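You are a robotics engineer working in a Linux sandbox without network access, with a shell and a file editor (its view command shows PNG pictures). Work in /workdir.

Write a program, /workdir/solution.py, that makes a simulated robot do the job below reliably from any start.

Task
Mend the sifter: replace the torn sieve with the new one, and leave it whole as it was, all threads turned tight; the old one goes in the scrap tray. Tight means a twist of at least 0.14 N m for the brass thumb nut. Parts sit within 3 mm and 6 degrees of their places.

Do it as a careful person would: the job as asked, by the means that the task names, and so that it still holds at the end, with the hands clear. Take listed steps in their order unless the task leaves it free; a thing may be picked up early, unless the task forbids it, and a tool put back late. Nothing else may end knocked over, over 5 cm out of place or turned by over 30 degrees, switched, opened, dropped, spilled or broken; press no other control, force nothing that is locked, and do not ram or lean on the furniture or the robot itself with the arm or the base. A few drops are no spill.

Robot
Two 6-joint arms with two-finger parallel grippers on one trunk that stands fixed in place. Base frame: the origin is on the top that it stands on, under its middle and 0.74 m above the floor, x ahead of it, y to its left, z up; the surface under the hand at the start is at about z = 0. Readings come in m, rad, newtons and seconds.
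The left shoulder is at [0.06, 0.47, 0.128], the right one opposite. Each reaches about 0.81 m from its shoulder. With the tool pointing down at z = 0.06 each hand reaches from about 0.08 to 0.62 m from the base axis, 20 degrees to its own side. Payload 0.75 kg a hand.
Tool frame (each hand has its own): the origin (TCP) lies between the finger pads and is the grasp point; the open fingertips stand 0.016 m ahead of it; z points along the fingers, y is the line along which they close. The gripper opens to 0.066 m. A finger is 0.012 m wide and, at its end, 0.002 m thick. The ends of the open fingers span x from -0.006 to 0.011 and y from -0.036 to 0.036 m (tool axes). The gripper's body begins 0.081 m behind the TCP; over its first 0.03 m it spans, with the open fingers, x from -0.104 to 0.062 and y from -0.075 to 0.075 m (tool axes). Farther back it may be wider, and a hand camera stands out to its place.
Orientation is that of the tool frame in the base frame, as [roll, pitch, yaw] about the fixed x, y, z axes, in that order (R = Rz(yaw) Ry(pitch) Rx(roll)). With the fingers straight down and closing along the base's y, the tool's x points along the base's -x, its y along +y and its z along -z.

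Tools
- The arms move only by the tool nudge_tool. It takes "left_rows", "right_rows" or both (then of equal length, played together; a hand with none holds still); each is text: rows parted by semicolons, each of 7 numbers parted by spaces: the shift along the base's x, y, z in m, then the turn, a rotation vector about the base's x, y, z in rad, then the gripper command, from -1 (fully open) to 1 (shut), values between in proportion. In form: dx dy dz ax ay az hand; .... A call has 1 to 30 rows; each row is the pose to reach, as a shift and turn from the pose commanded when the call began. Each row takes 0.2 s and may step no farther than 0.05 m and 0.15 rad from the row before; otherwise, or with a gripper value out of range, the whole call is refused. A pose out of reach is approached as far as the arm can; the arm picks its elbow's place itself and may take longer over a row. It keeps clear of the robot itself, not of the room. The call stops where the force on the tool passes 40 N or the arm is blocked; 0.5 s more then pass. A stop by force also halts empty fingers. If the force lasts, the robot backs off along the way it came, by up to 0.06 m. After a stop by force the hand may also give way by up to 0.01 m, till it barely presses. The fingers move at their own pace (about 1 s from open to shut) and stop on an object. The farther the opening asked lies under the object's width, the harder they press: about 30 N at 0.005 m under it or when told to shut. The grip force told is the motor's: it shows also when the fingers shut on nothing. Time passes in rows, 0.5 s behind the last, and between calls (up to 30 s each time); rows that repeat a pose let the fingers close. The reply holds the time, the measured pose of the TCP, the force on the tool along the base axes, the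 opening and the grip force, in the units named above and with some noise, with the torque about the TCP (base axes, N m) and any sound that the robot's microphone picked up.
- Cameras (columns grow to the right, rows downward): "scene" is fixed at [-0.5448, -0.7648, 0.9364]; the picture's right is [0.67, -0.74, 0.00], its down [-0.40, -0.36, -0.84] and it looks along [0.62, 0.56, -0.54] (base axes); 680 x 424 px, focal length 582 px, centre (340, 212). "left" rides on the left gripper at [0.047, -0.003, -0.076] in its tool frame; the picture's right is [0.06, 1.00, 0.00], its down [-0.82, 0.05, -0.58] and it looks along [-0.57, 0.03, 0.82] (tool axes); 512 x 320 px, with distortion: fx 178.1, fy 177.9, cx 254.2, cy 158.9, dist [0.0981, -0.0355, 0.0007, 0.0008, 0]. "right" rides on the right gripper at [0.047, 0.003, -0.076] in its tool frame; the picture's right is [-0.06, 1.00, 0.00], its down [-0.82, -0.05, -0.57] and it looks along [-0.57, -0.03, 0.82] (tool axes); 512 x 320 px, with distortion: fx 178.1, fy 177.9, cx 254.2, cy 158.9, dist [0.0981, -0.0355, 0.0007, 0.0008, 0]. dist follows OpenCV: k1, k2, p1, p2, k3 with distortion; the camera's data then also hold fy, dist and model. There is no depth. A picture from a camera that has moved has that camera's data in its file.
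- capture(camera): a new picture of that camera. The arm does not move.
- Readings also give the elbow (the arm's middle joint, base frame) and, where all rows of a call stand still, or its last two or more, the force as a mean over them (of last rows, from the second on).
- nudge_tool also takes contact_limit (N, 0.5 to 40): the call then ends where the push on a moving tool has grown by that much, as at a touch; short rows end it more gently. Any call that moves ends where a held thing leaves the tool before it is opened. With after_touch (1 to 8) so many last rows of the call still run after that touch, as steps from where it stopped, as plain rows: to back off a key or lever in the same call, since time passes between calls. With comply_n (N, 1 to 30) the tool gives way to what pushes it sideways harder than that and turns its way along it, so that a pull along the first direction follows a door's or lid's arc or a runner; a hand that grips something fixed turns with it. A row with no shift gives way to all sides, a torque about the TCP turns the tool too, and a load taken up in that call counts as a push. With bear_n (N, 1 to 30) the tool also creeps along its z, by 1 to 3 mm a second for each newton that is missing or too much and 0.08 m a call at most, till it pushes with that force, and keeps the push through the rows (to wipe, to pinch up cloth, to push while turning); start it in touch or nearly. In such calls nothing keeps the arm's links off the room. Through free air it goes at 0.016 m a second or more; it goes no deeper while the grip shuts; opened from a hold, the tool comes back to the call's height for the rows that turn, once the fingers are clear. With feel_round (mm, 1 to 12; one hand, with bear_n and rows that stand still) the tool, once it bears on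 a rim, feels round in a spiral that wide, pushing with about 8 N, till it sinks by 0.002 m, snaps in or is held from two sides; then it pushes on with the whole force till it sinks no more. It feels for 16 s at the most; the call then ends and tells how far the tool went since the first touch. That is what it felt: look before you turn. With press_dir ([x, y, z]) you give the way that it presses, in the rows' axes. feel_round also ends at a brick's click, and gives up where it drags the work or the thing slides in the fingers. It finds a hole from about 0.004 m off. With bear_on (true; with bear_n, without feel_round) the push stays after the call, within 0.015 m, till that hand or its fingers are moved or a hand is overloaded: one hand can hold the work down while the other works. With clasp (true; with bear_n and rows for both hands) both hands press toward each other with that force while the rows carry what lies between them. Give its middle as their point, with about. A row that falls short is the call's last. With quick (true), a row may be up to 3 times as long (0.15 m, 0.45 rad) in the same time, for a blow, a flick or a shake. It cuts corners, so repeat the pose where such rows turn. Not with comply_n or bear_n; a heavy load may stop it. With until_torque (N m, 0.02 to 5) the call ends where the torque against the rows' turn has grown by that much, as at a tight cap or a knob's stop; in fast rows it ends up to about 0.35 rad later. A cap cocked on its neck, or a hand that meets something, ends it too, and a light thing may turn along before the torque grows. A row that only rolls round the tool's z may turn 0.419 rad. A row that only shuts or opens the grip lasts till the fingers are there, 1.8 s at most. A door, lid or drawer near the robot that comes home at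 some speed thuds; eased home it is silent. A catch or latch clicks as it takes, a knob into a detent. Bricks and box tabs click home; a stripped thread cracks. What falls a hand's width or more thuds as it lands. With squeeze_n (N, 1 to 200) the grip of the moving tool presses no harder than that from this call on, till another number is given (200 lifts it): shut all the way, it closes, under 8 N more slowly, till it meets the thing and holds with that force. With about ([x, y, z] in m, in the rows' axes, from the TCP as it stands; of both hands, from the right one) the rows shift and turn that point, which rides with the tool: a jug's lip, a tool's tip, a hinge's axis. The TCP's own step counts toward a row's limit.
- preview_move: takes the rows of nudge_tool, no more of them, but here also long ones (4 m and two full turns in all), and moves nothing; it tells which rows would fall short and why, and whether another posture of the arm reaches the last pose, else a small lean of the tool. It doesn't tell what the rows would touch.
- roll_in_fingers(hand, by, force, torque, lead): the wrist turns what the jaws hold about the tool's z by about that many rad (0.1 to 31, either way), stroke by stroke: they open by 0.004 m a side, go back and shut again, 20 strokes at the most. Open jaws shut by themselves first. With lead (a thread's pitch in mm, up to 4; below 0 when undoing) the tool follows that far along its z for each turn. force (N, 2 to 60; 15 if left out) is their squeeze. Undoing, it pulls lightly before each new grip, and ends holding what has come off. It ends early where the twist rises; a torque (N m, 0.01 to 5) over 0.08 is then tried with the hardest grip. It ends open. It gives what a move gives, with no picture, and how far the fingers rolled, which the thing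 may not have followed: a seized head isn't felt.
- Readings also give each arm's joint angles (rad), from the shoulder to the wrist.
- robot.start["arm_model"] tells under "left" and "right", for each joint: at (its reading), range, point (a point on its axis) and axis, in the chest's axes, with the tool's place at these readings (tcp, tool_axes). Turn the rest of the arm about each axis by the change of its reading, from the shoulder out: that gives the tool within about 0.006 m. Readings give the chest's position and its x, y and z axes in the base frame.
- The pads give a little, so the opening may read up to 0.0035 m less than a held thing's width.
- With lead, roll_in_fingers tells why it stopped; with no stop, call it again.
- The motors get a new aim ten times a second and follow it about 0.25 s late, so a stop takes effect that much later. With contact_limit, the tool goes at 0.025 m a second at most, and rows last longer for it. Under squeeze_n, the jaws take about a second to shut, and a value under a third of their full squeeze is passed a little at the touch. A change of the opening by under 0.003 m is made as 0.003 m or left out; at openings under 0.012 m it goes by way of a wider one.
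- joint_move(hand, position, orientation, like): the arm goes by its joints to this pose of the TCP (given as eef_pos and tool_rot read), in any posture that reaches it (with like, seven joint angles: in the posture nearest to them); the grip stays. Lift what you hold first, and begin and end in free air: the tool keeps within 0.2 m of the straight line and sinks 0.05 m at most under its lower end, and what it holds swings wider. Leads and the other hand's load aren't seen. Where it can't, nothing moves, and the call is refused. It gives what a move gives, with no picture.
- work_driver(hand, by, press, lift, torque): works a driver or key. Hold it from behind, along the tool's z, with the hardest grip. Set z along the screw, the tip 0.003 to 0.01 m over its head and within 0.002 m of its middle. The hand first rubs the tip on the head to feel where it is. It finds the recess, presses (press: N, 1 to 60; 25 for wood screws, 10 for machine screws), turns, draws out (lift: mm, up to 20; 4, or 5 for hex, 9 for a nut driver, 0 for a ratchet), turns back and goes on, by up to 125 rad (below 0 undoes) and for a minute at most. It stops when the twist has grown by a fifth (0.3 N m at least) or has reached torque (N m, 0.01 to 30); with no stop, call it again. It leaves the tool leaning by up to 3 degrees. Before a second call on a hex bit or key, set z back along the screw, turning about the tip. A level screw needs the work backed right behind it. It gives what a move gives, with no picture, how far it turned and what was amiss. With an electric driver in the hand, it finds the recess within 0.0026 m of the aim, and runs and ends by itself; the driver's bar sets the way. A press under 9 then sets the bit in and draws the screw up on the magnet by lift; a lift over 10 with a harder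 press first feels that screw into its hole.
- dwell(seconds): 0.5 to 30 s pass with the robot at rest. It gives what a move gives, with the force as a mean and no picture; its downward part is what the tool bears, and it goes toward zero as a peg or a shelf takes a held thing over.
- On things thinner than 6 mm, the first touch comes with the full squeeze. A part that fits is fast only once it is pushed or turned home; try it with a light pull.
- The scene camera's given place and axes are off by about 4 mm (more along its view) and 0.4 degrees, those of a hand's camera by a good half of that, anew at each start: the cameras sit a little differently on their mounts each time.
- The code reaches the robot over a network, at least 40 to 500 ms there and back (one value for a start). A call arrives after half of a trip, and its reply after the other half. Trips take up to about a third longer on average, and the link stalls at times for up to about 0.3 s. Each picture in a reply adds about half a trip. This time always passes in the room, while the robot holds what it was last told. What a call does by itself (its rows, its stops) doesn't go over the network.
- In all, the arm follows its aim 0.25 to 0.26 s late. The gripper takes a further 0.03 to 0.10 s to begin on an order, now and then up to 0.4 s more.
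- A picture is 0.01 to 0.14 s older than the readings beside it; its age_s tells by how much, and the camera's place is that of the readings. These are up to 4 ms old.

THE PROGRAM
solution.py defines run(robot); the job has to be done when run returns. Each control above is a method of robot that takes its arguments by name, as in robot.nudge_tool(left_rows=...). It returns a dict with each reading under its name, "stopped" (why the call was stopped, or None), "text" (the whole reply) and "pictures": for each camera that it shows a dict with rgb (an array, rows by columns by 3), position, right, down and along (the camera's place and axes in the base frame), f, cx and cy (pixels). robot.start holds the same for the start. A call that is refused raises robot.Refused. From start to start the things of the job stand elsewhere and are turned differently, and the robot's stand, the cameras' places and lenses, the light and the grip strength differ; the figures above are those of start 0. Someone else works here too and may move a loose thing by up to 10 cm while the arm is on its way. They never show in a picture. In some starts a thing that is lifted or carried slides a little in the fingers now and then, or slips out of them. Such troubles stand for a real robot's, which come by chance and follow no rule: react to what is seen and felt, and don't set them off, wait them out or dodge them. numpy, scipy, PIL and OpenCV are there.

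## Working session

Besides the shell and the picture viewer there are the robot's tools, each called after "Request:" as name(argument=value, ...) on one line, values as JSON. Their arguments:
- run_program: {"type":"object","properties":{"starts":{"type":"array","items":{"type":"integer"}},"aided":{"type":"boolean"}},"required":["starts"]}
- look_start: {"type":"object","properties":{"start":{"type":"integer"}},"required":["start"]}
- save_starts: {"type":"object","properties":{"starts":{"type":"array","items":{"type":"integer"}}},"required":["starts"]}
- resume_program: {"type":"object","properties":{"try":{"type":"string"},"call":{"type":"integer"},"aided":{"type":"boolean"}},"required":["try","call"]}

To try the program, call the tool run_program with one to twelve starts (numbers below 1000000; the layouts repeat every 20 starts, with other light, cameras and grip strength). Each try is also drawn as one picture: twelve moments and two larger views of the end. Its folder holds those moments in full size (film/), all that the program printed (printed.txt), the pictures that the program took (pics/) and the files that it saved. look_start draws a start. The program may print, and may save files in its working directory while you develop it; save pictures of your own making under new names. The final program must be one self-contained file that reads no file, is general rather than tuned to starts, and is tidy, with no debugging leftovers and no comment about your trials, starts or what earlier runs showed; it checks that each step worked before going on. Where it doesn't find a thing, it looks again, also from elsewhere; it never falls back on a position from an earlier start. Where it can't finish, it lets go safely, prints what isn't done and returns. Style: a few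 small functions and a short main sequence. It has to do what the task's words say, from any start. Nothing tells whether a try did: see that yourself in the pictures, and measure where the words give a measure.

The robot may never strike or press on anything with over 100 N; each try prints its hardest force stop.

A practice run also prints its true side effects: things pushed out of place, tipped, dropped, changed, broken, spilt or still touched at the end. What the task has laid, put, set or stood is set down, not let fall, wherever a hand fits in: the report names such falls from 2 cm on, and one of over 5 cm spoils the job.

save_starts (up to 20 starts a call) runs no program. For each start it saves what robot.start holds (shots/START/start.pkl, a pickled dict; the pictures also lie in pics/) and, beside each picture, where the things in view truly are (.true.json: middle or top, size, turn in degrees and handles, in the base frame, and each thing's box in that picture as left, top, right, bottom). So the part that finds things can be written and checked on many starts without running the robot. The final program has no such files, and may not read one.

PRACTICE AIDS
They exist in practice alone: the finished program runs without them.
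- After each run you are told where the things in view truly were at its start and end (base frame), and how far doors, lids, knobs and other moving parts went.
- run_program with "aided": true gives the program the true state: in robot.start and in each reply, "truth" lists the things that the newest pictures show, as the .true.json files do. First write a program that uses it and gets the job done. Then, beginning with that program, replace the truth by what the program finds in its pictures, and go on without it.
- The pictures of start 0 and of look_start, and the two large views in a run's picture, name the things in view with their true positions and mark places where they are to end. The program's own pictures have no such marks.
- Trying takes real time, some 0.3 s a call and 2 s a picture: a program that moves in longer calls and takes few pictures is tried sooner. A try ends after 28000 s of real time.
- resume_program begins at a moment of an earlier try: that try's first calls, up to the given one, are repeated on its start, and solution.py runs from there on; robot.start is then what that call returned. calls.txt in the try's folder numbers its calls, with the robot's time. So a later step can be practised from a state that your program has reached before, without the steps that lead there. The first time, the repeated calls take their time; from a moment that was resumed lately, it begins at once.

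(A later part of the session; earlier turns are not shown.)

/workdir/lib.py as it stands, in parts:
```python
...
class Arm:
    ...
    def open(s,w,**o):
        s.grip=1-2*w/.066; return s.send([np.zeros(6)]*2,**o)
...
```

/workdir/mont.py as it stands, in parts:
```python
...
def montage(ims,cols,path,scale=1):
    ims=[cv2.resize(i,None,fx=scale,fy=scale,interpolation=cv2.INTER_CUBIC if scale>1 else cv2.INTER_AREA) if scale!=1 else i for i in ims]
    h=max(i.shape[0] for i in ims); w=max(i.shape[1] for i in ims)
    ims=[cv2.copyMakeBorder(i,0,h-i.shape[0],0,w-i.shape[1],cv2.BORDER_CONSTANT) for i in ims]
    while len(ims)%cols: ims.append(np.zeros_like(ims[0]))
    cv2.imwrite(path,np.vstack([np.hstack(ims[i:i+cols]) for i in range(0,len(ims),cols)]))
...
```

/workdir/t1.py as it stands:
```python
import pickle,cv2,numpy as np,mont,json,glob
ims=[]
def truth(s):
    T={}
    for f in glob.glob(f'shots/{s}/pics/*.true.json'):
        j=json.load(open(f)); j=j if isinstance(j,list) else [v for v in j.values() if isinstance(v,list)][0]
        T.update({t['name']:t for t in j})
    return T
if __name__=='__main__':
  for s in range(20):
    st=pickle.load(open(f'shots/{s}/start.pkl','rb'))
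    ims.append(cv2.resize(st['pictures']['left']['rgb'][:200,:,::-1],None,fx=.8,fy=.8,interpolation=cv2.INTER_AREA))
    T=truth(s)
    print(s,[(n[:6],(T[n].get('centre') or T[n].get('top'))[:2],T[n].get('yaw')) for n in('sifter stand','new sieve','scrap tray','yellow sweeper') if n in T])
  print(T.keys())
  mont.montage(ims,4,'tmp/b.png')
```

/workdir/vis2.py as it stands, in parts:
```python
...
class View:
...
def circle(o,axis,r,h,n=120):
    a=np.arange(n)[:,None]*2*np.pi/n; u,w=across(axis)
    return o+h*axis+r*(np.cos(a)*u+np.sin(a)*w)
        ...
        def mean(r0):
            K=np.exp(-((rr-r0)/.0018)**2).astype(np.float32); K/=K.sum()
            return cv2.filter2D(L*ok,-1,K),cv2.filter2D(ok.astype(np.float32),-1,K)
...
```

View /workdir/tmp/b.png

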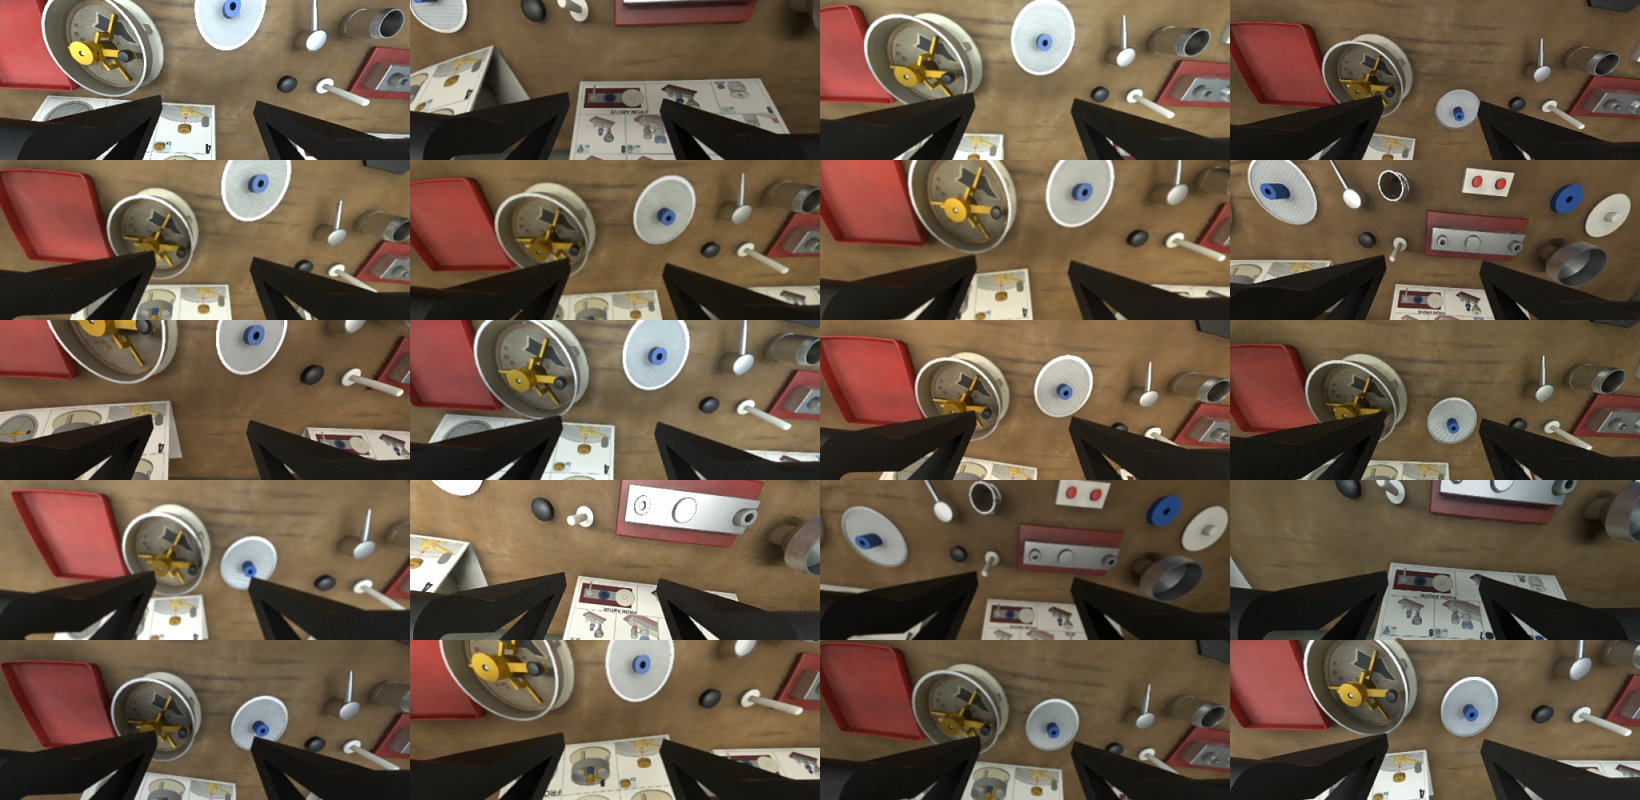

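```bash
cd /workdir
cat > t2.py <<'E'
import pickle,cv2,numpy as np,json,glob
from t1 import truth
np.set_printoptions(precision=2,suppress=True,linewidth=200,sign=' ')
for s in range(0,20):
    st=pickle.load(open(f'shots/{s}/start.pkl','rb'))
    im=cv2.GaussianBlur(st['pictures']['left']['rgb'].astype(np.float32),(0,0),.8)[:130]
    L=np.log(im+10); a=L[...,0]-L[...,1]; b=L[...,1]-L[...,2]; lum=im.max(2)
    ok=lum>35
    def stat(m): 
        m=m&ok
        return '(%5.2f %5.2f %3d)'%(np.median(a[m]),np.median(b[m]),np.median(lum[m])) if m.sum()>20 else ' '*17
    print(s,'wood',stat((a>.1)&(a<.45)&(b>.15)&(b<.6)),'yel',stat(b>.7),'red',stat(a>.55),'blue',stat(b<-.3),'grey',stat((abs(a)<.12)&(abs(b)<.17)&(lum>100)),'fing',np.median(st['pictures']['left']['rgb'][200:300,60:140].max(2)))
T=truth(1)
for s in (0,1,3,7,14,15):
    T=truth(s); o=np.array(T['sifter stand']['centre']); print(s,[(n[:9],(np.array(t['centre'])-o*[1,1,0]).round(3).tolist()) for n,t in T.items() if 'centre' in t and n in('new sieve','white piston','filling nozzle','pump barrel','black push cap','leaflet')])
print({n:t.get('size') for n,t in T.items()})
E
python3 t2.py
```

```text
0 wood ( 0.13  0.24 128) yel ( 0.17  0.90 137) red ( 0.70  0.04 202) blue (-0.28 -0.37 244) grey (-0.01  0.04 159) fing 23.0
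1 wood ( 0.19  0.32  99) yel                   red ( 0.61  0.09  94) blue (-0.28 -0.35 172) grey ( 0.02  0.08 158) fing 20.0
2 wood ( 0.14  0.31 140) yel ( 0.18  0.93 144) red ( 0.69  0.06 173) blue (-0.26 -0.31 221) grey (-0.02  0.03 203) fing 22.0
3 wood ( 0.19  0.30 101) yel ( 0.24  0.96  98) red ( 0.73  0.08 130) blue                   grey ( 0.02  0.06 147) fing 27.0
4 wood ( 0.17  0.33 133) yel ( 0.21  0.93 109) red ( 0.67  0.10 151) blue (-0.25 -0.32 115) grey (-0.03  0.03 202) fing 22.0
5 wood ( 0.20  0.38 113) yel ( 0.24  1.06 103) red ( 0.71  0.15 146) blue (-0.29 -0.33 134) grey (-0.01  0.08 167) fing 21.0
6 wood ( 0.21  0.38 119) yel ( 0.23  0.92 191) red ( 0.70  0.15 161) blue (-0.27 -0.33  93) grey (-0.00  0.07 186) fing 27.0
7 wood ( 0.20  0.32  98) yel                   red ( 0.61  0.08 100) blue (-0.44 -0.49 132) grey ( 0.00  0.03 179) fing 28.0
8 wood ( 0.22  0.33 105) yel ( 0.25  0.96 173) red ( 0.66  0.09 153) blue (-0.20 -0.33 159) grey ( 0.04  0.08 165) fing 30.0
9 wood ( 0.13  0.27 119) yel ( 0.17  0.91 138) red ( 0.64  0.04 144) blue (-0.28 -0.36 195) grey (-0.03  0.02 175) fing 23.0
10 wood ( 0.23  0.35 132) yel ( 0.27  0.95 121) red ( 0.78  0.12 163) blue (-0.22 -0.33 153) grey ( 0.02  0.06 190) fing 37.0
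11 wood ( 0.16  0.34 103) yel ( 0.22  0.98  89) red ( 0.70  0.12 126) blue (-0.35 -0.40  80) grey (-0.02  0.06 153) fing 26.0
12 wood ( 0.16  0.28 132) yel ( 0.20  0.88 124) red ( 0.63  0.05 186) blue (-0.37 -0.45 166) grey (-0.01  0.03 181) fing 31.0
13 wood ( 0.19  0.31 143) yel ( 0.23  0.72 186) red ( 0.60  0.07 144) blue                   grey (-0.00  0.01 227) fing 33.0
14 wood ( 0.20  0.33  84) yel                   red ( 0.61  0.09  87) blue (-0.46 -0.49 113) grey ( 0.00  0.04 156) fing 13.0
15 wood ( 0.13  0.29  95) yel                   red ( 0.57  0.06  85) blue                   grey (-0.04  0.02 148) fing 17.0
16 wood ( 0.15  0.25 103) yel ( 0.20  0.90  79) red ( 0.67  0.03 122) blue (-0.37 -0.47 142) grey (-0.03 -0.02 166) fing 20.0
17 wood ( 0.20  0.35 111) yel ( 0.22  0.98 159) red ( 0.73  0.11 134) blue (-0.23 -0.35  78) grey (-0.00  0.04 185) fing 15.0
18 wood ( 0.16  0.32  97) yel ( 0.21  0.96  87) red ( 0.72  0.09 115) blue (-0.36 -0.42 113) grey (-0.03  0.03 141) fing 23.0
19 wood ( 0.15  0.28 108) yel ( 0.18  0.91 155) red ( 0.61  0.04 165) blue (-0.38 -0.46 146) grey (-0.02  0.02 159) fing 45.0
0 [('new sieve', [-0.074, 0.215, 0.02]), ('filling n', [-0.054, 0.364, 0.025]), ('leaflet', [0.218, -0.005, 0.133]), ('black pus', [0.06, 0.375, 0.011]), ('white pis', [0.06, 0.46, 0.059]), ('pump barr', [-0.06, 0.46, 0.043])]
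1 [('new sieve', [0.03, 0.186, 0.02]), ('white pis', [0.06, 0.46, 0.059]), ('leaflet', [0.264, 0.089, 0.133]), ('pump barr', [-0.06, 0.46, 0.043]), ('black pus', [0.06, 0.375, 0.011]), ('filling n', [-0.054, 0.364, 0.025])]
3 [('new sieve', [0.093, 0.214, 0.02]), ('leaflet', [0.28, -0.132, 0.133]), ('filling n', [-0.054, 0.364, 0.025]), ('black pus', [0.06, 0.375, 0.011]), ('pump barr', [-0.06, 0.46, 0.043]), ('white pis', [0.06, 0.46, 0.059])]
7 [('new sieve', [-0.025, 0.214, 0.02]), ('pump barr', [-0.06, 0.46, 0.043]), ('white pis', [0.06, 0.46, 0.059]), ('filling n', [-0.054, 0.364, 0.025]), ('black pus', [0.06, 0.375, 0.011]), ('leaflet', [0.242, 0.068, 0.133])]
14 [('new sieve', [0.048, 0.186, 0.02]), ('pump barr', [-0.06, 0.46, 0.043]), ('white pis', [0.06, 0.46, 0.059]), ('filling n', [-0.054, 0.364, 0.025]), ('black pus', [0.06, 0.375, 0.011]), ('leaflet', [0.283, 0.058, 0.133])]
15 [('new sieve', [-0.052, 0.209, 0.02]), ('white pis', [0.06, 0.46, 0.059]), ('leaflet', [0.272, -0.119, 0.133]), ('pump barr', [-0.06, 0.46, 0.043]), ('black pus', [0.06, 0.375, 0.011]), ('filling n', [-0.054, 0.364, 0.025])]
{'new sieve': [0.133, 0.133, 0.04], 'yellow sweeper': [0.12, 0.102, 0.068], 'brass thumb nut': [0.028, 0.028, 0.014], 'torn sieve': [0.133, 0.133, 0.04], 'scrap tray': [0.185, 0.185, 0.03], 'white piston': [0.035, 0.035, 0.118], 'leaflet': [0.42, 0.193, 0.265], 'sifter stand': [0.164, 0.164, 0.137], 'filler base': [0.25, 0.11, 0.07], 'pump barrel': [0.047, 0.047, 0.085], 'black push cap': [0.038, 0.038, 0.022], 'filling nozzle': [0.036, 0.089, 0.05], 'cream hopper': [0.093, 0.093, 0.12]}
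```

```bash
cd /workdir && df -h . | tail -1; ls runs/012_start8 | head; ls runs/012_start8/pics | head -4; du -sh runs/012_start8; cat > v3.py <<'E'
import cv2
import numpy as np
from scipy.spatial.transform import Rotation as Rot

UP = np.array([0.0, 0.0, 1.0])
LEVEL = Rot.identity()
EDGE, STEP, BAR = 0, 1, 2     # any edge; brighter on its right side; middle of a yellow bar
FIXED, FIRM, FREE = 1e8, 1e4, 1e2     # how strongly a fit keeps to the tilt it was given
TIP = 0.0165


def unit(v):
    return v / (np.linalg.norm(v, axis=-1, keepdims=True) + 1e-12)


def turn(angle):
    return Rot.from_rotvec(angle * UP)


def ramp(x, low, high):
    return np.clip(2 * (x - low) / (high - low) - 1, -1, 1)


def ring(radius, height, n=16, kind=EDGE):
    a = np.linspace(0, 2 * np.pi, n, endpoint=False)
    c, s, one = np.cos(a), np.sin(a), np.ones(n)
    return np.c_[radius * c, radius * s, height * one, -s, c, 0 * one, kind * one]


def line(a, b, n, kind=EDGE):
    return np.c_[np.linspace(a, b, n), np.tile(unit(np.subtract(b, a)), (n, 1)), np.full(n, kind)]


def spokes(degrees, inner, outer, height, n, kind=BAR):
    ways = [np.array([np.cos(a), np.sin(a), 0]) for a in np.radians(degrees)]
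    return np.vstack([line(inner * w + height * UP, outer * w + height * UP, n, kind) for w in ways])


def finger(width, side):
    corners = [[0.0129, 0.0088, -0.0035], [0.0089, 0, TIP], [-0.0014, 0, TIP], [-0.0117, 0.0026, -0.0135]]
    return (np.array(corners) + [0, width / 2, 0]) * [1, side, 1]


class View:
    def __init__(self, picture, place, axes):
        self.place, self.axes = place, axes
        self.focal = np.array([picture["f"], picture["fy"]])
        self.centre = np.array([picture["cx"], picture["cy"]])
        self.lens = picture["dist"]
        self.rgb = cv2.GaussianBlur(np.asarray(picture["rgb"], np.float32), (0, 0), 0.7)
        self.clear = np.ones(self.rgb.shape[:2], np.float32)
        r, g, b = np.moveaxis(np.log(self.rgb + 10), 2, 0)
        slope = np.hypot(*np.gradient(g))
        self.tone = {"yellow": ramp(g - b, 0.45, 0.75), "red": ramp(r - g, 0.35, 0.5),
                     "blue": ramp(b - r, 0.2, 0.5), "grey": ramp(np.hypot(r - g, g - b - 0.03), 0.27, 0.15),
                     "light": g, "busy": ramp(cv2.GaussianBlur(slope, (0, 0), 1.5), 0.01, 0.06)}

    def project(self, points):
        x, y, z = np.moveaxis((points - self.place) @ self.axes, -1, 0)
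        x, y = x / np.maximum(z, 1e-3), y / np.maximum(z, 1e-3)
        r = np.minimum(x * x + y * y, 2.6)
        k1, k2, p1, p2, k3 = self.lens
        g = 1 + r * (k1 + r * (k2 + r * k3))
        return np.stack([x * g + 2 * p1 * x * y + p2 * (r + 2 * x * x),
                         y * g + p1 * (r + 2 * y * y) + 2 * p2 * x * y], -1) * self.focal + self.centre

    def sample(self, image, pixels):
        return cv2.remap(image, pixels.astype(np.float32), None, cv2.INTER_LINEAR)

    def seen(self, pixels):
        return self.sample(self.clear, pixels[None])[0] > 0.99

    def hide(self, polygon):
        polygon = np.clip(polygon, -2000, 2000).round().astype(np.int32)
        cv2.fillPoly(self.clear, [polygon], 0)
        cv2.polylines(self.clear, [polygon], True, 0, 4)

    def hide_fingers(self, width, pos, rot):
        for side in (1, -1):
            back, a, b, heel = self.project(pos + rot.apply(finger(width, side)))
            back, heel = a + 2 * (back - a), b + 6 * (heel - b)
            far = [side * 900, 0]
            self.hide(np.array([back + far, back, a, b, heel, heel + far]))

    def trace(self, outline, pos, rot, reach):
        points = pos + rot.apply(outline[:, :3])
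        pixels = self.project(points)
        normals = unit(self.project(points + 1e-4 * rot.apply(outline[:, 3:6])) - pixels)[:, ::-1] * [-1, 1]
        steps = np.arange(-reach - 1, reach + 1.01, 0.25)
        across = pixels[:, None] + normals[:, None] * steps[:, None]
        colours, steps = self.sample(self.rgb, across), steps[2:-2]
        rise = colours[:, 4:] - colours[:, :-4]
        strength = np.where(outline[:, 6:] == STEP, rise.mean(2), np.sqrt(np.mean(rise ** 2, 2)))
        bars = outline[:, 6] == BAR
        if bars.any():
            yellow = cv2.GaussianBlur(self.tone["yellow"], (0, 0), 2.5)
            strength[bars] = 20 * self.sample(yellow, across[bars, 2:-2]) + 15
        best = np.argmax(strength * (1 - np.where(bars[:, None], 0, 0.4 * (steps / reach) ** 2)), 1)
        peak = strength[np.arange(len(best)), best]
        weight = (np.abs(steps - steps[best, None]) < 1.3) * np.maximum(strength - 0.6 * peak[:, None], 0)
        found = pixels + normals * ((weight @ steps) / (weight.sum(1) + 1e-9))[:, None]
        visible = self.seen(pixels)
        return found, normals, visible, visible & self.seen(found) & (peak > 2) & (best > 0) & (best < len(steps) - 1)

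    def fit(self, outline, pos, rot, reaches=(6, 4, 3, 2), stiff=FIXED, hub=0.0):
        eye = rot.inv().apply(self.place - pos)
        at_top = outline[:, :3] + (eye - outline[:, :3]) * (outline[:, 2:3] / (outline[:, 2:3] - eye[2]))
        outline = outline[(outline[:, 2] >= 0) | (np.hypot(at_top[:, 0], at_top[:, 1]) > hub)]
        prior = np.array([100, 100, 100, stiff, stiff, FREE])
        x = np.zeros(6)

        def pose(x):
            return pos + x[:3], rot * Rot.from_rotvec(x[3:])

        def miss(x):
            p, r = pose(x)
            return np.sum((self.project(p + r.apply(outline[ok, :3])) - found[ok]) * normals[ok], 1)

        for reach in reaches:
            found, normals, visible, ok = self.trace(outline, *pose(x), reach)
            if ok.sum() < 12:
                return pos, rot, 0.0
            for _ in range(4):
                m = miss(x)
                jac = np.stack([(miss(x + d) - m) / 1e-5 for d in np.eye(6) * 1e-5], 1)
                trust = 1 / (1 + (m / (0.2 * reach)) ** 2)
                x = x - np.linalg.solve(jac.T @ (jac * trust[:, None]) + np.diag(prior), jac.T @ (trust * m) + prior * x)
        self.last = outline, found, ok, miss(x)
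        return *pose(x), np.sum(np.abs(miss(x)) < 0.6) / max(visible.sum(), len(outline) / 4)

    def search(self, paint, around, half, rots, step=0.003):
        span = np.arange(-half, half + 1e-6, step)
        grid = around + np.stack(np.meshgrid(span, span, [0.0]), -1).reshape(-1, 3)
        best = (-9, around, LEVEL)
        for rot in rots:
            score = 0
            for tone, weight, marks in paint:
                pixels = self.project(grid[:, None] + rot.apply(marks[:, :3]))
                score = score + weight * self.sample(self.tone[tone] * self.clear, pixels).mean(1)
            best = max(best, (score.max(), grid[score.argmax()], rot), key=lambda b: b[0])
        return best
E
cat > t3.py <<'E'
import pickle,mont
from v3 import *
np.set_printoptions(precision=2,suppress=True,linewidth=200,sign=' ')
S=pickle.load(open('runs/012_start8/shots.pkl','rb'))
def view(s,mask=True):
    pic=s['pic']; ax=Rot.from_matrix(np.array([pic['right'],pic['down'],pic['along']]).T)
    R=s['tilt']*s['read']
    v=View(pic,s['p']+R.apply(s['cam']),(s['tilt']*ax).as_matrix())
    if mask: v.hide_fingers(s['width'],s['p'],R)
    return v
def draw(v,curves,sc=2,box=None):
    im=(255*(v.rgb[...,::-1]/255)**.75); im[...,2]+=50*(1-v.clear); im=cv2.resize(np.clip(im,0,255).astype(np.uint8),None,fx=sc,fy=sc,interpolation=cv2.INTER_CUBIC)
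    for P in curves:
        for u in v.project(P): cv2.circle(im,tuple(np.round(np.clip((u+.5)*sc-.5,-999,9999)*16).astype(int).tolist()),14,(0,255,0),-1,cv2.LINE_AA,4)
    if box: im=im[int(box[2]*sc):int(box[3]*sc),int(box[0]*sc):int(box[1]*sc)]
    return im
RIM=np.vstack([ring(.0699,0,120,STEP),ring(.0737,0,120)])
if __name__=='__main__':
    ims=[]
    for i in (2,5,20,32,41,43,49,60,61):
        v=view(S[i]); o=np.array([.2645,.0447,.1057]) if S[i]['side']=='left' else np.array([.2697,.034,.102])
        p,r,q=v.fit(RIM,o,LEVEL,stiff=FREE); p2,r2,q2=v.fit(RIM,o,LEVEL); print(i,S[i]['tag'],p*1e3,r.as_rotvec(degrees=True),'%.2f'%q,p2*1e3,'%.2f'%q2)
        ims.append(draw(v,[p+r.apply(RIM[:,:3])],1.1))
    mont.montage(ims,3,'tmp/a.png')
E
python3 t3.py
```

```text
/dev/vda        252G  1.8G   80G   3% /
calls.txt
film
film.png
out.txt
pics
printed.txt
rec.pkl
shots.pkl
solution.py
000_left.json
000_left.png
000_right.json
000_right.png
84M	runs/012_start8
2 stand [ 263.12   33.68   96.88] [ 2.82  8.21 -0.48] 0.52 [ 256.93   38.83   99.73] 0.47
5 atnut [ 264.35   44.24  105.79] [-0.05  0.03 -0.  ] 1.00 [ 264.33   44.2   105.81] 1.00
20 nut gripped [ 264.31   44.35  105.48] [-0.08  0.12  0.  ] 1.00 [ 264.23   44.3   105.5 ] 1.00
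32 sweeper held [ 265.19   44.94  105.47] [-0.57  0.07 -0.  ] 0.75 [ 265.16   44.75  105.53] 0.75
41 torn gripped [ 269.45   33.56  102.03] [ 0.17  0.47  0.12] 0.60 [ 269.03   33.93  102.08] 0.60
43 torn held [ 270.03   36.72  102.3 ] [-1.28  1.43 -0.02] 0.24 [ 268.93   36.46  101.64] 0.21
49 stand bare [ 265.46   44.66  106.18] [-0.05  0.09 -0.  ] 1.00 [ 265.42   44.64  106.2 ] 1.00
60 new held [ 263.69   44.38  107.28] [ 1.1   1.02 -0.  ] 0.51 [ 264.28   45.22  105.42] 0.57
61 new held [ 264.54   44.51  104.99] [-1.3  -0.42  0.  ] 0.57 [ 265.49   43.61  105.67] 0.53
```

View /workdir/tmp/a.png

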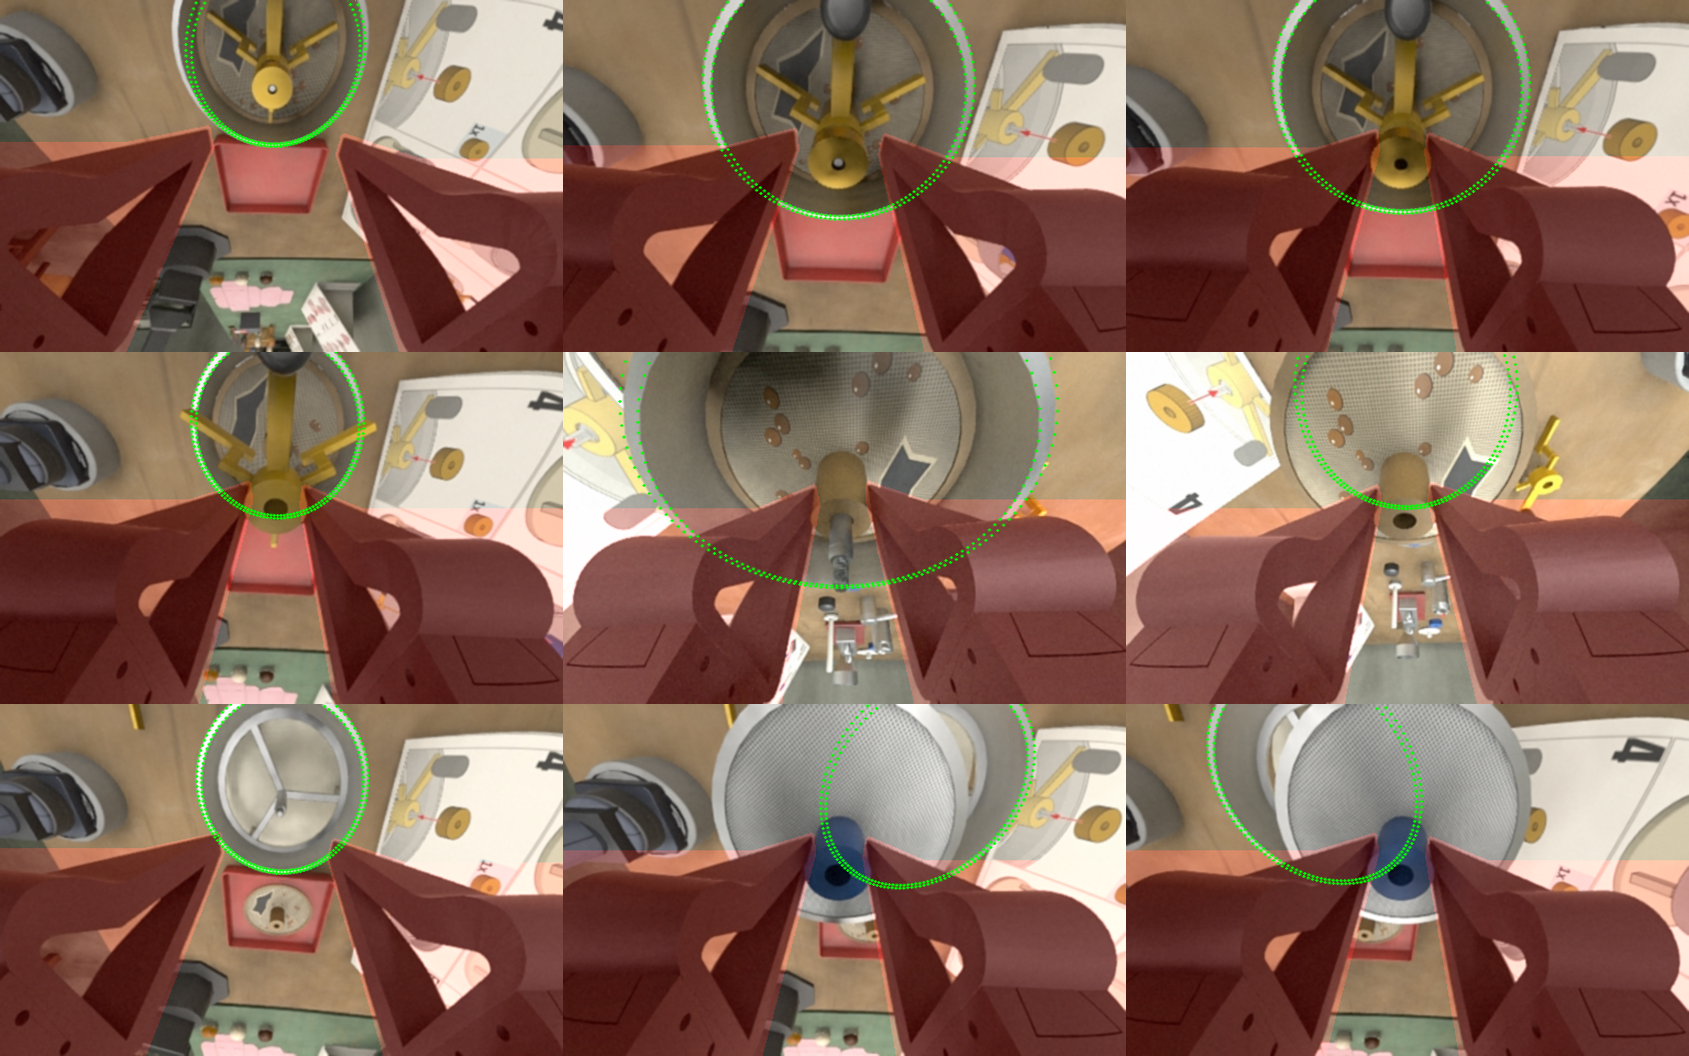

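```bash
cd /workdir && cat > t4.py <<'E'
from t3 import *
from scipy.optimize import minimize
def radial(v,o,r,h,rs):
    out=[]
    for rad in rs:
        ol=ring(rad,h,120); P=o+r.apply(ol[:,:3]); u=v.project(P); n=unit(v.project(P+1e-4*r.apply(ol[:,3:6]))-u)[:,::-1]*[-1,1]
        d=np.linalg.norm(v.sample(v.rgb,(u+.5*n)[None])-v.sample(v.rgb,(u-.5*n)[None]),axis=2)[0]; out.append(np.median(d[v.seen(u)]) if v.seen(u).any() else 0)
    out=np.array(out); k=[i for i in range(1,len(rs)-1) if out[i]>out[i-1] and out[i]>=out[i+1] and out[i]>4]
    return ' '.join('%.2f(%d)'%(rs[i]*1e3,out[i]) for i in k)
def stand(i):
    v=view(S[i]); o=np.array([.2645,.0447,.1057]) if S[i]['side']=='left' else np.array([.2697,.034,.102])
    p,r,q=v.fit(RIM,o,LEVEL,stiff=FREE); return v,p,r
rs=np.arange(.001,.017,.00005)
for i,h in ((4,.139),(5,.139),(28,.124),(29,.124),(30,.124),(40,.104),(41,.104)):
    v,p,r=stand(i); print(i,S[i]['tag'],radial(v,p,r,h-.1046,rs))
for i,h in ((29,.067),(40,.067),(41,.067),(49,.064),(50,.064),(50,.062),(50,.060)):
    v,p,r=stand(i); print(i,h,S[i]['tag'],radial(v,p,r,h-.1046,np.arange(.05,.072,.0001)))
SV=np.vstack([ring(.0665,-.037,120),ring(.014,0,60),ring(.0047,0,24)])
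for i in (54,55,56):
    v=view(S[i]); p,r,q=v.fit(SV,np.array([.264,.264,.041]),LEVEL,stiff=FREE,hub=.014); print(i,p*1e3,r.as_rotvec(degrees=True),q,radial(v,p,r,0,rs),'|',radial(v,p,r,-.037,np.arange(.05,.072,.0001)))
# sweeper bars: height that makes the rectified yellow map peak on the spoke
HUB=np.vstack([ring(.0138,0,60),ring(.005,0,24)])
ims=[]
for i,g in ((35,[.0995,.143,.055]),(36,[.0995,.143,.055]),(58,[.0995,.143,.055]),(38,[.105,.132,.051]),(29,[.2645,.0447,.125])):
    v=view(S[i]); sc,p,_=v.search([('yellow',1,ring(.01,0)),('yellow',-1,ring(.018,0))],np.array(g),.02,[LEVEL],.001)
    p,r,q=v.fit(HUB,p,LEVEL); print(i,p*1e3,q)
    r=turn(np.radians(-2 if i!=29 else 0))
    cur=[HUB,spokes([90],.016,.046,-.009,8),spokes([30,150,270],.015,.028,-.012,4),spokes([30,150,270],.02,.058,-.051,8),ring(.008,.014)+[0,.054,0,0,0,0,0]]
    c=v.project(p); ims.append(draw(v,[p+r.apply(c_[:,:3]) for c_ in cur],3,(max(c[0]-80,0),max(c[0]-80,0)+160,max(c[1]-110,0),max(c[1]-110,0)+160)))
mont.montage(ims,3,'tmp/a.png')
E
python3 t4.py
```

```text
4 stand 1.45(72) 2.55(42) 3.20(52) 3.30(53) 3.40(53) 14.00(42) 14.15(42) 16.15(5) 16.40(5) 16.50(5)
5 atnut 1.30(37) 2.10(16) 3.10(40) 3.20(40) 14.05(19) 14.50(13) 14.90(10) 15.65(5) 16.00(4)
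28 stand sweeper 1.10(8) 1.25(7) 2.45(39) 2.85(27) 3.35(29) 4.05(52) 4.90(26) 5.55(41) 5.65(41) 5.80(40) 14.10(41) 15.70(9) 16.20(6) 16.45(5)
29 stand sweeper 2.25(32) 3.85(51) 4.00(48) 4.30(42) 4.80(28) 5.00(29) 5.45(38) 5.85(32) 13.95(37) 14.15(36) 15.70(9) 16.15(6) 16.35(5) 16.45(5) 16.65(5)
30 sweeper gripped 1.10(4) 1.20(5) 1.35(5) 2.35(12) 2.70(10) 3.45(8) 3.95(5) 4.10(5) 4.20(5) 5.20(17) 5.45(22) 5.55(22) 14.15(16) 15.00(4) 15.10(4)
40 stand torn 1.80(4) 3.60(4) 4.25(5) 4.35(5) 4.45(5) 5.60(29) 7.35(4) 8.25(4) 8.50(4) 8.60(4) 8.75(4) 13.50(11) 13.65(11) 13.75(11) 14.05(11) 14.15(12) 14.30(12) 15.25(5) 15.70(4) 15.90(4) 16.50(4) 16.60(4) 16.70(4) 16.80(4)
41 torn gripped 3.55(4) 3.70(4) 3.85(4) 4.25(5) 4.45(5) 4.75(6) 5.00(5) 5.45(4) 5.70(4) 5.80(4)
29 0.067 stand sweeper 60.10(8) 60.70(11) 61.30(9) 62.50(4) 66.50(14) 67.30(17)
40 0.067 stand torn 50.50(4) 50.90(4) 51.10(4) 51.40(4) 53.40(4) 53.70(4) 55.30(4) 56.00(4) 56.40(4) 57.80(4) 60.80(39) 61.30(31) 62.10(14) 62.70(10) 63.00(11) 63.50(10) 67.30(25) 67.70(26) 69.60(6) 70.80(5) 71.10(5) 71.60(5)
41 0.067 torn gripped 60.80(28) 61.20(21) 61.40(20) 63.10(4) 63.40(4) 67.70(13) 68.10(11) 68.90(5) 69.40(5) 69.70(4) 69.90(4) 70.20(4) 70.40(4) 70.90(5) 71.30(4) 71.70(4)
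49 0.064 stand bare 56.70(4) 57.40(5) 59.00(17) 60.70(30) 62.60(6) 67.10(41) 67.40(42)
50 0.064 stand bare 55.20(4) 55.50(4) 55.70(4) 55.90(4) 56.20(4) 56.70(4) 57.20(4) 57.50(4) 57.80(6) 58.00(7) 58.80(12) 60.00(17) 60.20(17) 60.80(22) 62.60(4) 67.20(33) 67.50(32)
50 0.062 stand bare 55.80(4) 56.10(4) 56.60(4) 59.00(10) 59.20(11) 59.60(12) 60.50(20) 60.90(18) 61.30(19) 61.80(17) 63.00(5) 63.40(5) 67.90(30) 68.10(31)
50 0.06 stand bare 56.00(4) 59.20(9) 61.10(23) 62.90(8) 63.20(7) 64.00(6) 68.00(22) 68.70(26)
54 [ 261.98  259.89   42.54] [-1.85 -0.63 -0.02] 0.9072164948453608 5.15(63) 5.30(63) 13.75(32) 13.85(32) 14.00(32) | 57.70(5) 57.90(5) 58.10(5) 58.40(5) 58.70(5) 60.90(62) 66.50(100) 69.00(4)
55 [ 261.97  261.79   42.15] [-1.69 -0.93 -0.13] 0.8305084745762712 5.25(59) 13.75(25) 13.95(25) | 57.30(5) 57.70(6) 58.10(6) 58.50(6) 59.50(10) 60.90(65) 66.50(84)
56 [ 263.57  262.53   41.5 ] [ 0.18 -1.12 -0.72] 0.3949579831932773 5.45(30) 13.85(25) 14.00(25) | 50.10(5) 50.60(5) 51.10(6) 51.30(7) 51.60(5) 52.20(5) 52.40(5) 52.70(5) 53.10(6) 53.50(4) 53.70(5) 54.00(5) 54.20(6) 54.60(7) 54.80(5) 55.00(5) 55.30(7) 55.70(6) 56.00(8) 56.50(6) 56.70(6) 57.00(5) 57.50(8) 58.20(5) 58.40(5) 58.60(6) 58.80(6) 59.10(7) 60.30(27) 60.50(24) 60.90(19) 65.60(22) 66.20(21) 67.20(4) 67.70(5) 68.10(4) 68.40(4)
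35 [  98.04  145.13   56.72] 0.9880952380952381
36 [  97.9   145.8    57.46] 0.9880952380952381
58 [ 100.87  140.16   57.57] 0.9761904761904762
38 [ 109.89  119.61   54.07] 0.8571428571428571
29 [ 264.35   44.66  127.19] 0.7261904761904762
```

View /workdir/tmp/a.png

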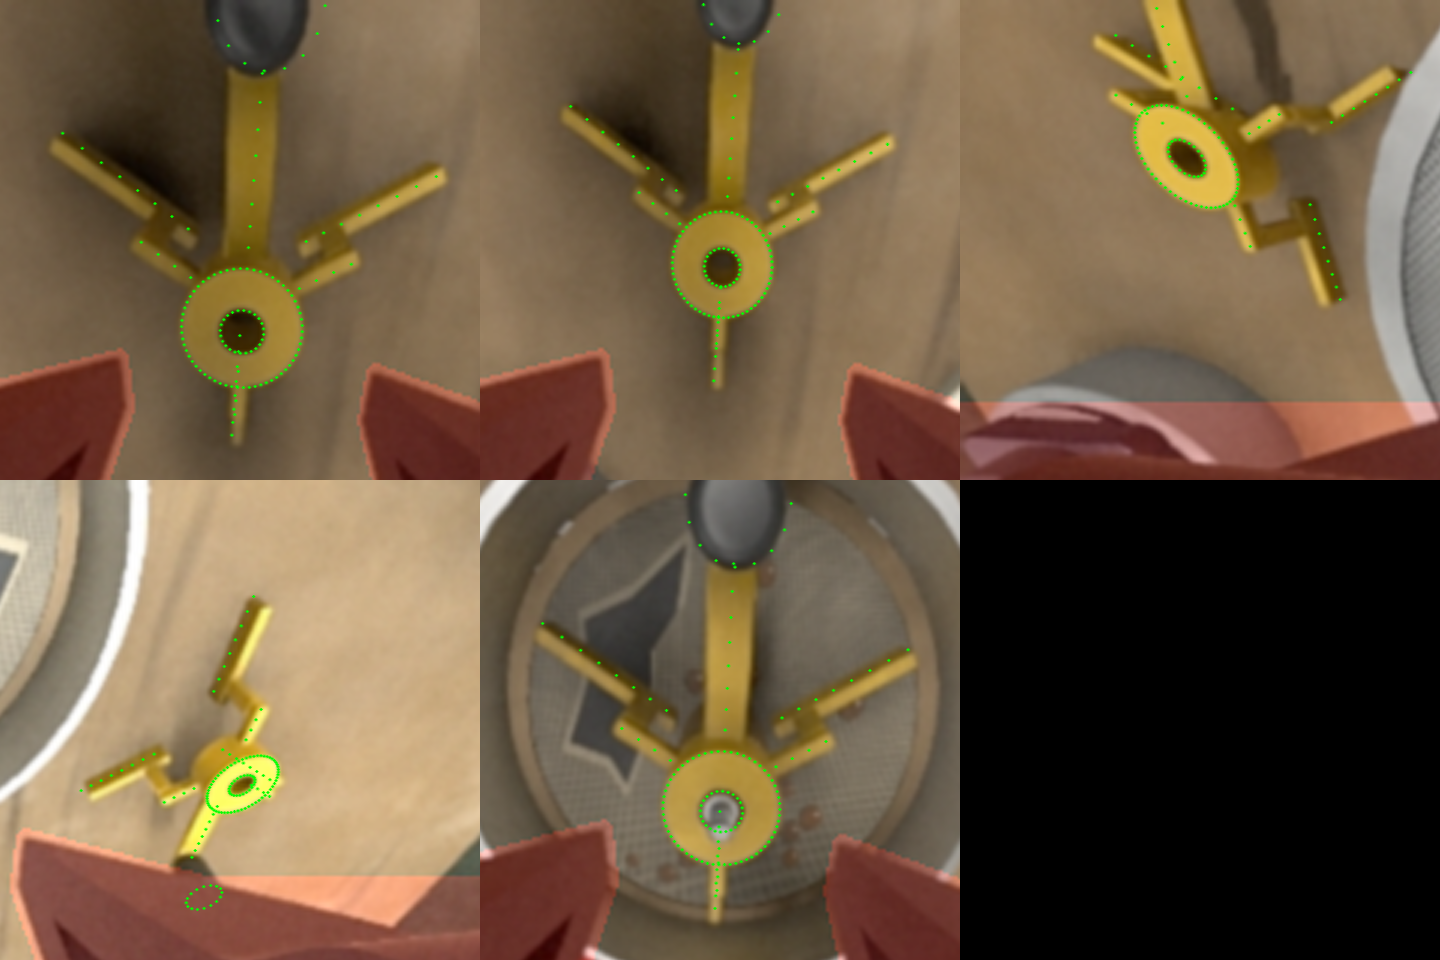

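```bash
cd /workdir && sed -i 's/back, heel = a + 2 \* (back - a)/back, heel = a + 2.6 * (back - a)/' v3.py && cat > t5.py <<'E'
from t3 import *
V={i:view(S[i]) for i in (54,55,56,58,35,36,29,28,33,32,21,23,25,26,43,44)}
def rms(v): m=v.last[3]; return np.sqrt(np.mean(np.minimum(m,1)**2))
for h in (-.038,-.037,-.036,-.035,-.034):
  for ri in (.0605,.061):
    SV=np.vstack([ring(.0665,h,120),ring(ri,h,120),ring(.014,0,60),ring(.0053,0,24)]); o=[]
    for i,g in ((54,[.262,.26,.0425]),(55,[.262,.262,.042]),(56,[.262,.2625,.0415])):
        p,r,q=V[i].fit(SV,np.array(g),Rot.from_rotvec([-1.7,-.8,0],degrees=True),(4,3,2,2),stiff=FREE,hub=.014); o.append('%.2f %.2f %s %s'%(q,rms(V[i]),p*1e3,r.as_rotvec(degrees=True)[:2]))
    print(h,ri,*o)
for hb in (-.053,-.051,-.049,-.047):
    SW=np.vstack([ring(.014,0,60),ring(.0055,0,24),spokes([90],.02,.042,-.009,10),spokes([30,150,270],.038,.055,hb,10)]); o=[]
    for i,g in ((35,[.098,.145,.056]),(36,[.098,.1455,.056]),(29,[.2645,.0447,.125]),(28,[.2645,.0447,.125])):
        p,r,q=V[i].fit(SW,np.array(g),LEVEL,stiff=FREE,hub=.014); o.append('%.2f %.2f %s %s'%(q,rms(V[i]),p*1e3,r.as_rotvec(degrees=True)))
    print(hb,*o)
NUT=np.vstack([ring(.014,0,60),ring(.0032,0,20),ring(.014,-.014,60)])
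for i in (21,23,25,26):
    s=S[i]; g=s['p']+[0,0,-.005] if i<25 else np.array([.099,.259,.015])
    sc,g,_=V[i].search([('yellow',1,ring(.01,0)),('yellow',-1,ring(.018,0))],g,.02,[LEVEL],.001)
    for st in (FIXED,FIRM,FREE):
        p,r,q=V[i].fit(NUT,g,LEVEL,stiff=st,hub=.0155); print(i,s['tag'],'%.2f'%q,(p-s['p'])*1e3,r.as_rotvec(degrees=True))
E
python3 t5.py
```

```text
-0.038 0.0605 0.88 0.42 [ 261.9   260.31   43.79] [-2.27 -0.62] 0.75 0.49 [ 261.94  262.28   43.24] [-2.13 -0.84] 0.55 0.63 [ 263.47  263.5    42.9 ] [-2.11 -0.79]
-0.038 0.061 0.92 0.37 [ 261.91  260.12   43.42] [-2.19 -0.7 ] 0.79 0.47 [ 261.95  262.03   42.94] [-2.   -0.87] 0.58 0.99 [ 263.52  263.02   42.21] [-1.97 -0.72]
-0.037 0.0605 0.88 0.40 [ 261.91  260.03   42.94] [-1.98 -0.62] 0.86 0.44 [ 261.94  261.96   42.4 ] [-1.83 -0.88] 0.61 0.56 [ 263.5   263.26   42.49] [-1.65 -1.04]
-0.037 0.061 0.93 0.35 [ 261.92  259.86   42.56] [-1.93 -0.71] 0.90 0.41 [ 261.96  261.75   42.13] [-1.74 -0.9 ] 0.70 0.72 [ 263.53  262.85   41.88] [-1.63 -0.79]
-0.036 0.0605 0.89 0.39 [ 261.92  259.75   42.13] [-1.68 -0.63] 0.88 0.42 [ 261.93  261.61   41.59] [-1.49 -0.9 ] 0.77 0.50 [ 263.49  262.77   41.74] [-1.24 -1.08]
-0.036 0.061 0.94 0.33 [ 261.92  259.58   41.72] [-1.65 -0.73] 0.91 0.36 [ 261.95  261.42   41.3 ] [-1.43 -0.95] 0.91 0.36 [ 263.54  262.54   41.49] [-1.18 -1.15]
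-0.035 0.0605 0.89 0.38 [ 261.91  259.48   41.33] [-1.38 -0.64] 0.87 0.43 [ 261.92  261.28   40.85] [-1.16 -0.88] 0.75 0.52 [ 263.52  262.28   41.03] [-0.85 -0.99]
-0.035 0.061 0.94 0.32 [ 261.92  259.3    40.9 ] [-1.35 -0.76] 0.92 0.34 [ 261.93  261.09   40.52] [-1.11 -1.01] 0.94 0.30 [ 263.57  262.05   40.71] [-0.81 -1.16]
-0.034 0.0605 0.89 0.39 [ 261.91  259.22   40.56] [-1.08 -0.66] 0.81 0.45 [ 261.91  260.98   40.21] [-0.82 -0.83] 0.64 0.57 [ 263.55  262.39   41.23] [-0.21 -0.9 ]
-0.034 0.061 0.95 0.29 [ 261.92  259.02   40.1 ] [-1.04 -0.8 ] 0.94 0.33 [ 261.92  260.81   39.9 ] [-0.78 -1.04] 0.60 0.53 [ 263.54  262.99   42.1 ] [-0.31 -0.88]
-0.053 0.96 0.26 [  97.97  144.12   53.92] [-1.52 -0.49 -0.23] 0.97 0.27 [  97.8   144.97   54.18] [-0.67 -0.27 -0.54] 0.89 0.38 [ 264.39   43.62  124.38] [-2.7  -0.78  0.01] 0.92 0.40 [ 264.31   44.1   125.24] [-2.63 -0.34 -0.06]
-0.051 0.96 0.26 [  97.97  144.2    54.18] [-0.87 -0.41 -0.18] 0.96 0.27 [  97.8   145.     54.28] [-0.36 -0.34 -0.61] 0.88 0.39 [ 264.39   43.71  124.61] [-2.05 -0.81  0.02] 0.92 0.39 [ 264.3    44.17  125.46] [-2.09 -0.4  -0.05]
-0.049 0.96 0.26 [  97.98  144.28   54.42] [-0.28 -0.42 -0.24] 0.97 0.27 [  97.81  145.05   54.51] [ 0.16 -0.27 -0.54] 0.89 0.36 [ 264.38   43.8   124.89] [-1.43 -0.8   0.02] 0.93 0.39 [ 264.31   44.26  125.7 ] [-1.41 -0.38 -0.03]
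-0.047 0.95 0.26 [  97.98  144.37   54.69] [ 0.34 -0.49 -0.24] 0.97 0.26 [  97.82  145.11   54.75] [ 0.78 -0.31 -0.55] 0.88 0.37 [ 264.37   43.91  125.17] [-0.72 -0.81  0.05] 0.93 0.38 [ 264.31   44.37  126.02] [-0.68 -0.4  -0.03]
21 nut held 0.39 [ 1.01 -7.07 -2.84] [-0.    0.    0.01]
21 nut held 0.35 [ 1.25 -6.92 -2.72] [-0.11  0.    0.02]
21 nut held 0.25 [ 1.75 -6.47 -2.74] [-2.08 -3.35 -0.14]
23 nut over table 0.63 [-0.32 -2.05 -4.24] [-0. -0. -0.]
23 nut over table 0.67 [-0.32 -1.99 -4.26] [-0.45 -0.02  0.01]
23 nut over table 0.93 [-0.36 -2.37 -5.17] [-3.37 -0.42 -0.01]
25 nut parked 0.90 [ -2.84   0.   -39.96] [-0.  0.  0.]
25 nut parked 0.91 [ -2.84  -0.02 -40.02] [-0.22  0.   -0.  ]
25 nut parked 0.60 [ -2.98  -1.75 -44.45] [-12.36   0.19  -0.05]
26 nut parked 0.98 [ -3.86  -0.79 -84.16] [-0.  0.  0.]
26 nut parked 0.98 [ -3.86  -0.8  -84.2 ] [-0.12  0.03 -0.  ]
26 nut parked 0.92 [ -3.91  -1.87 -88.06] [-11.25  -0.34  -0.  ]
```

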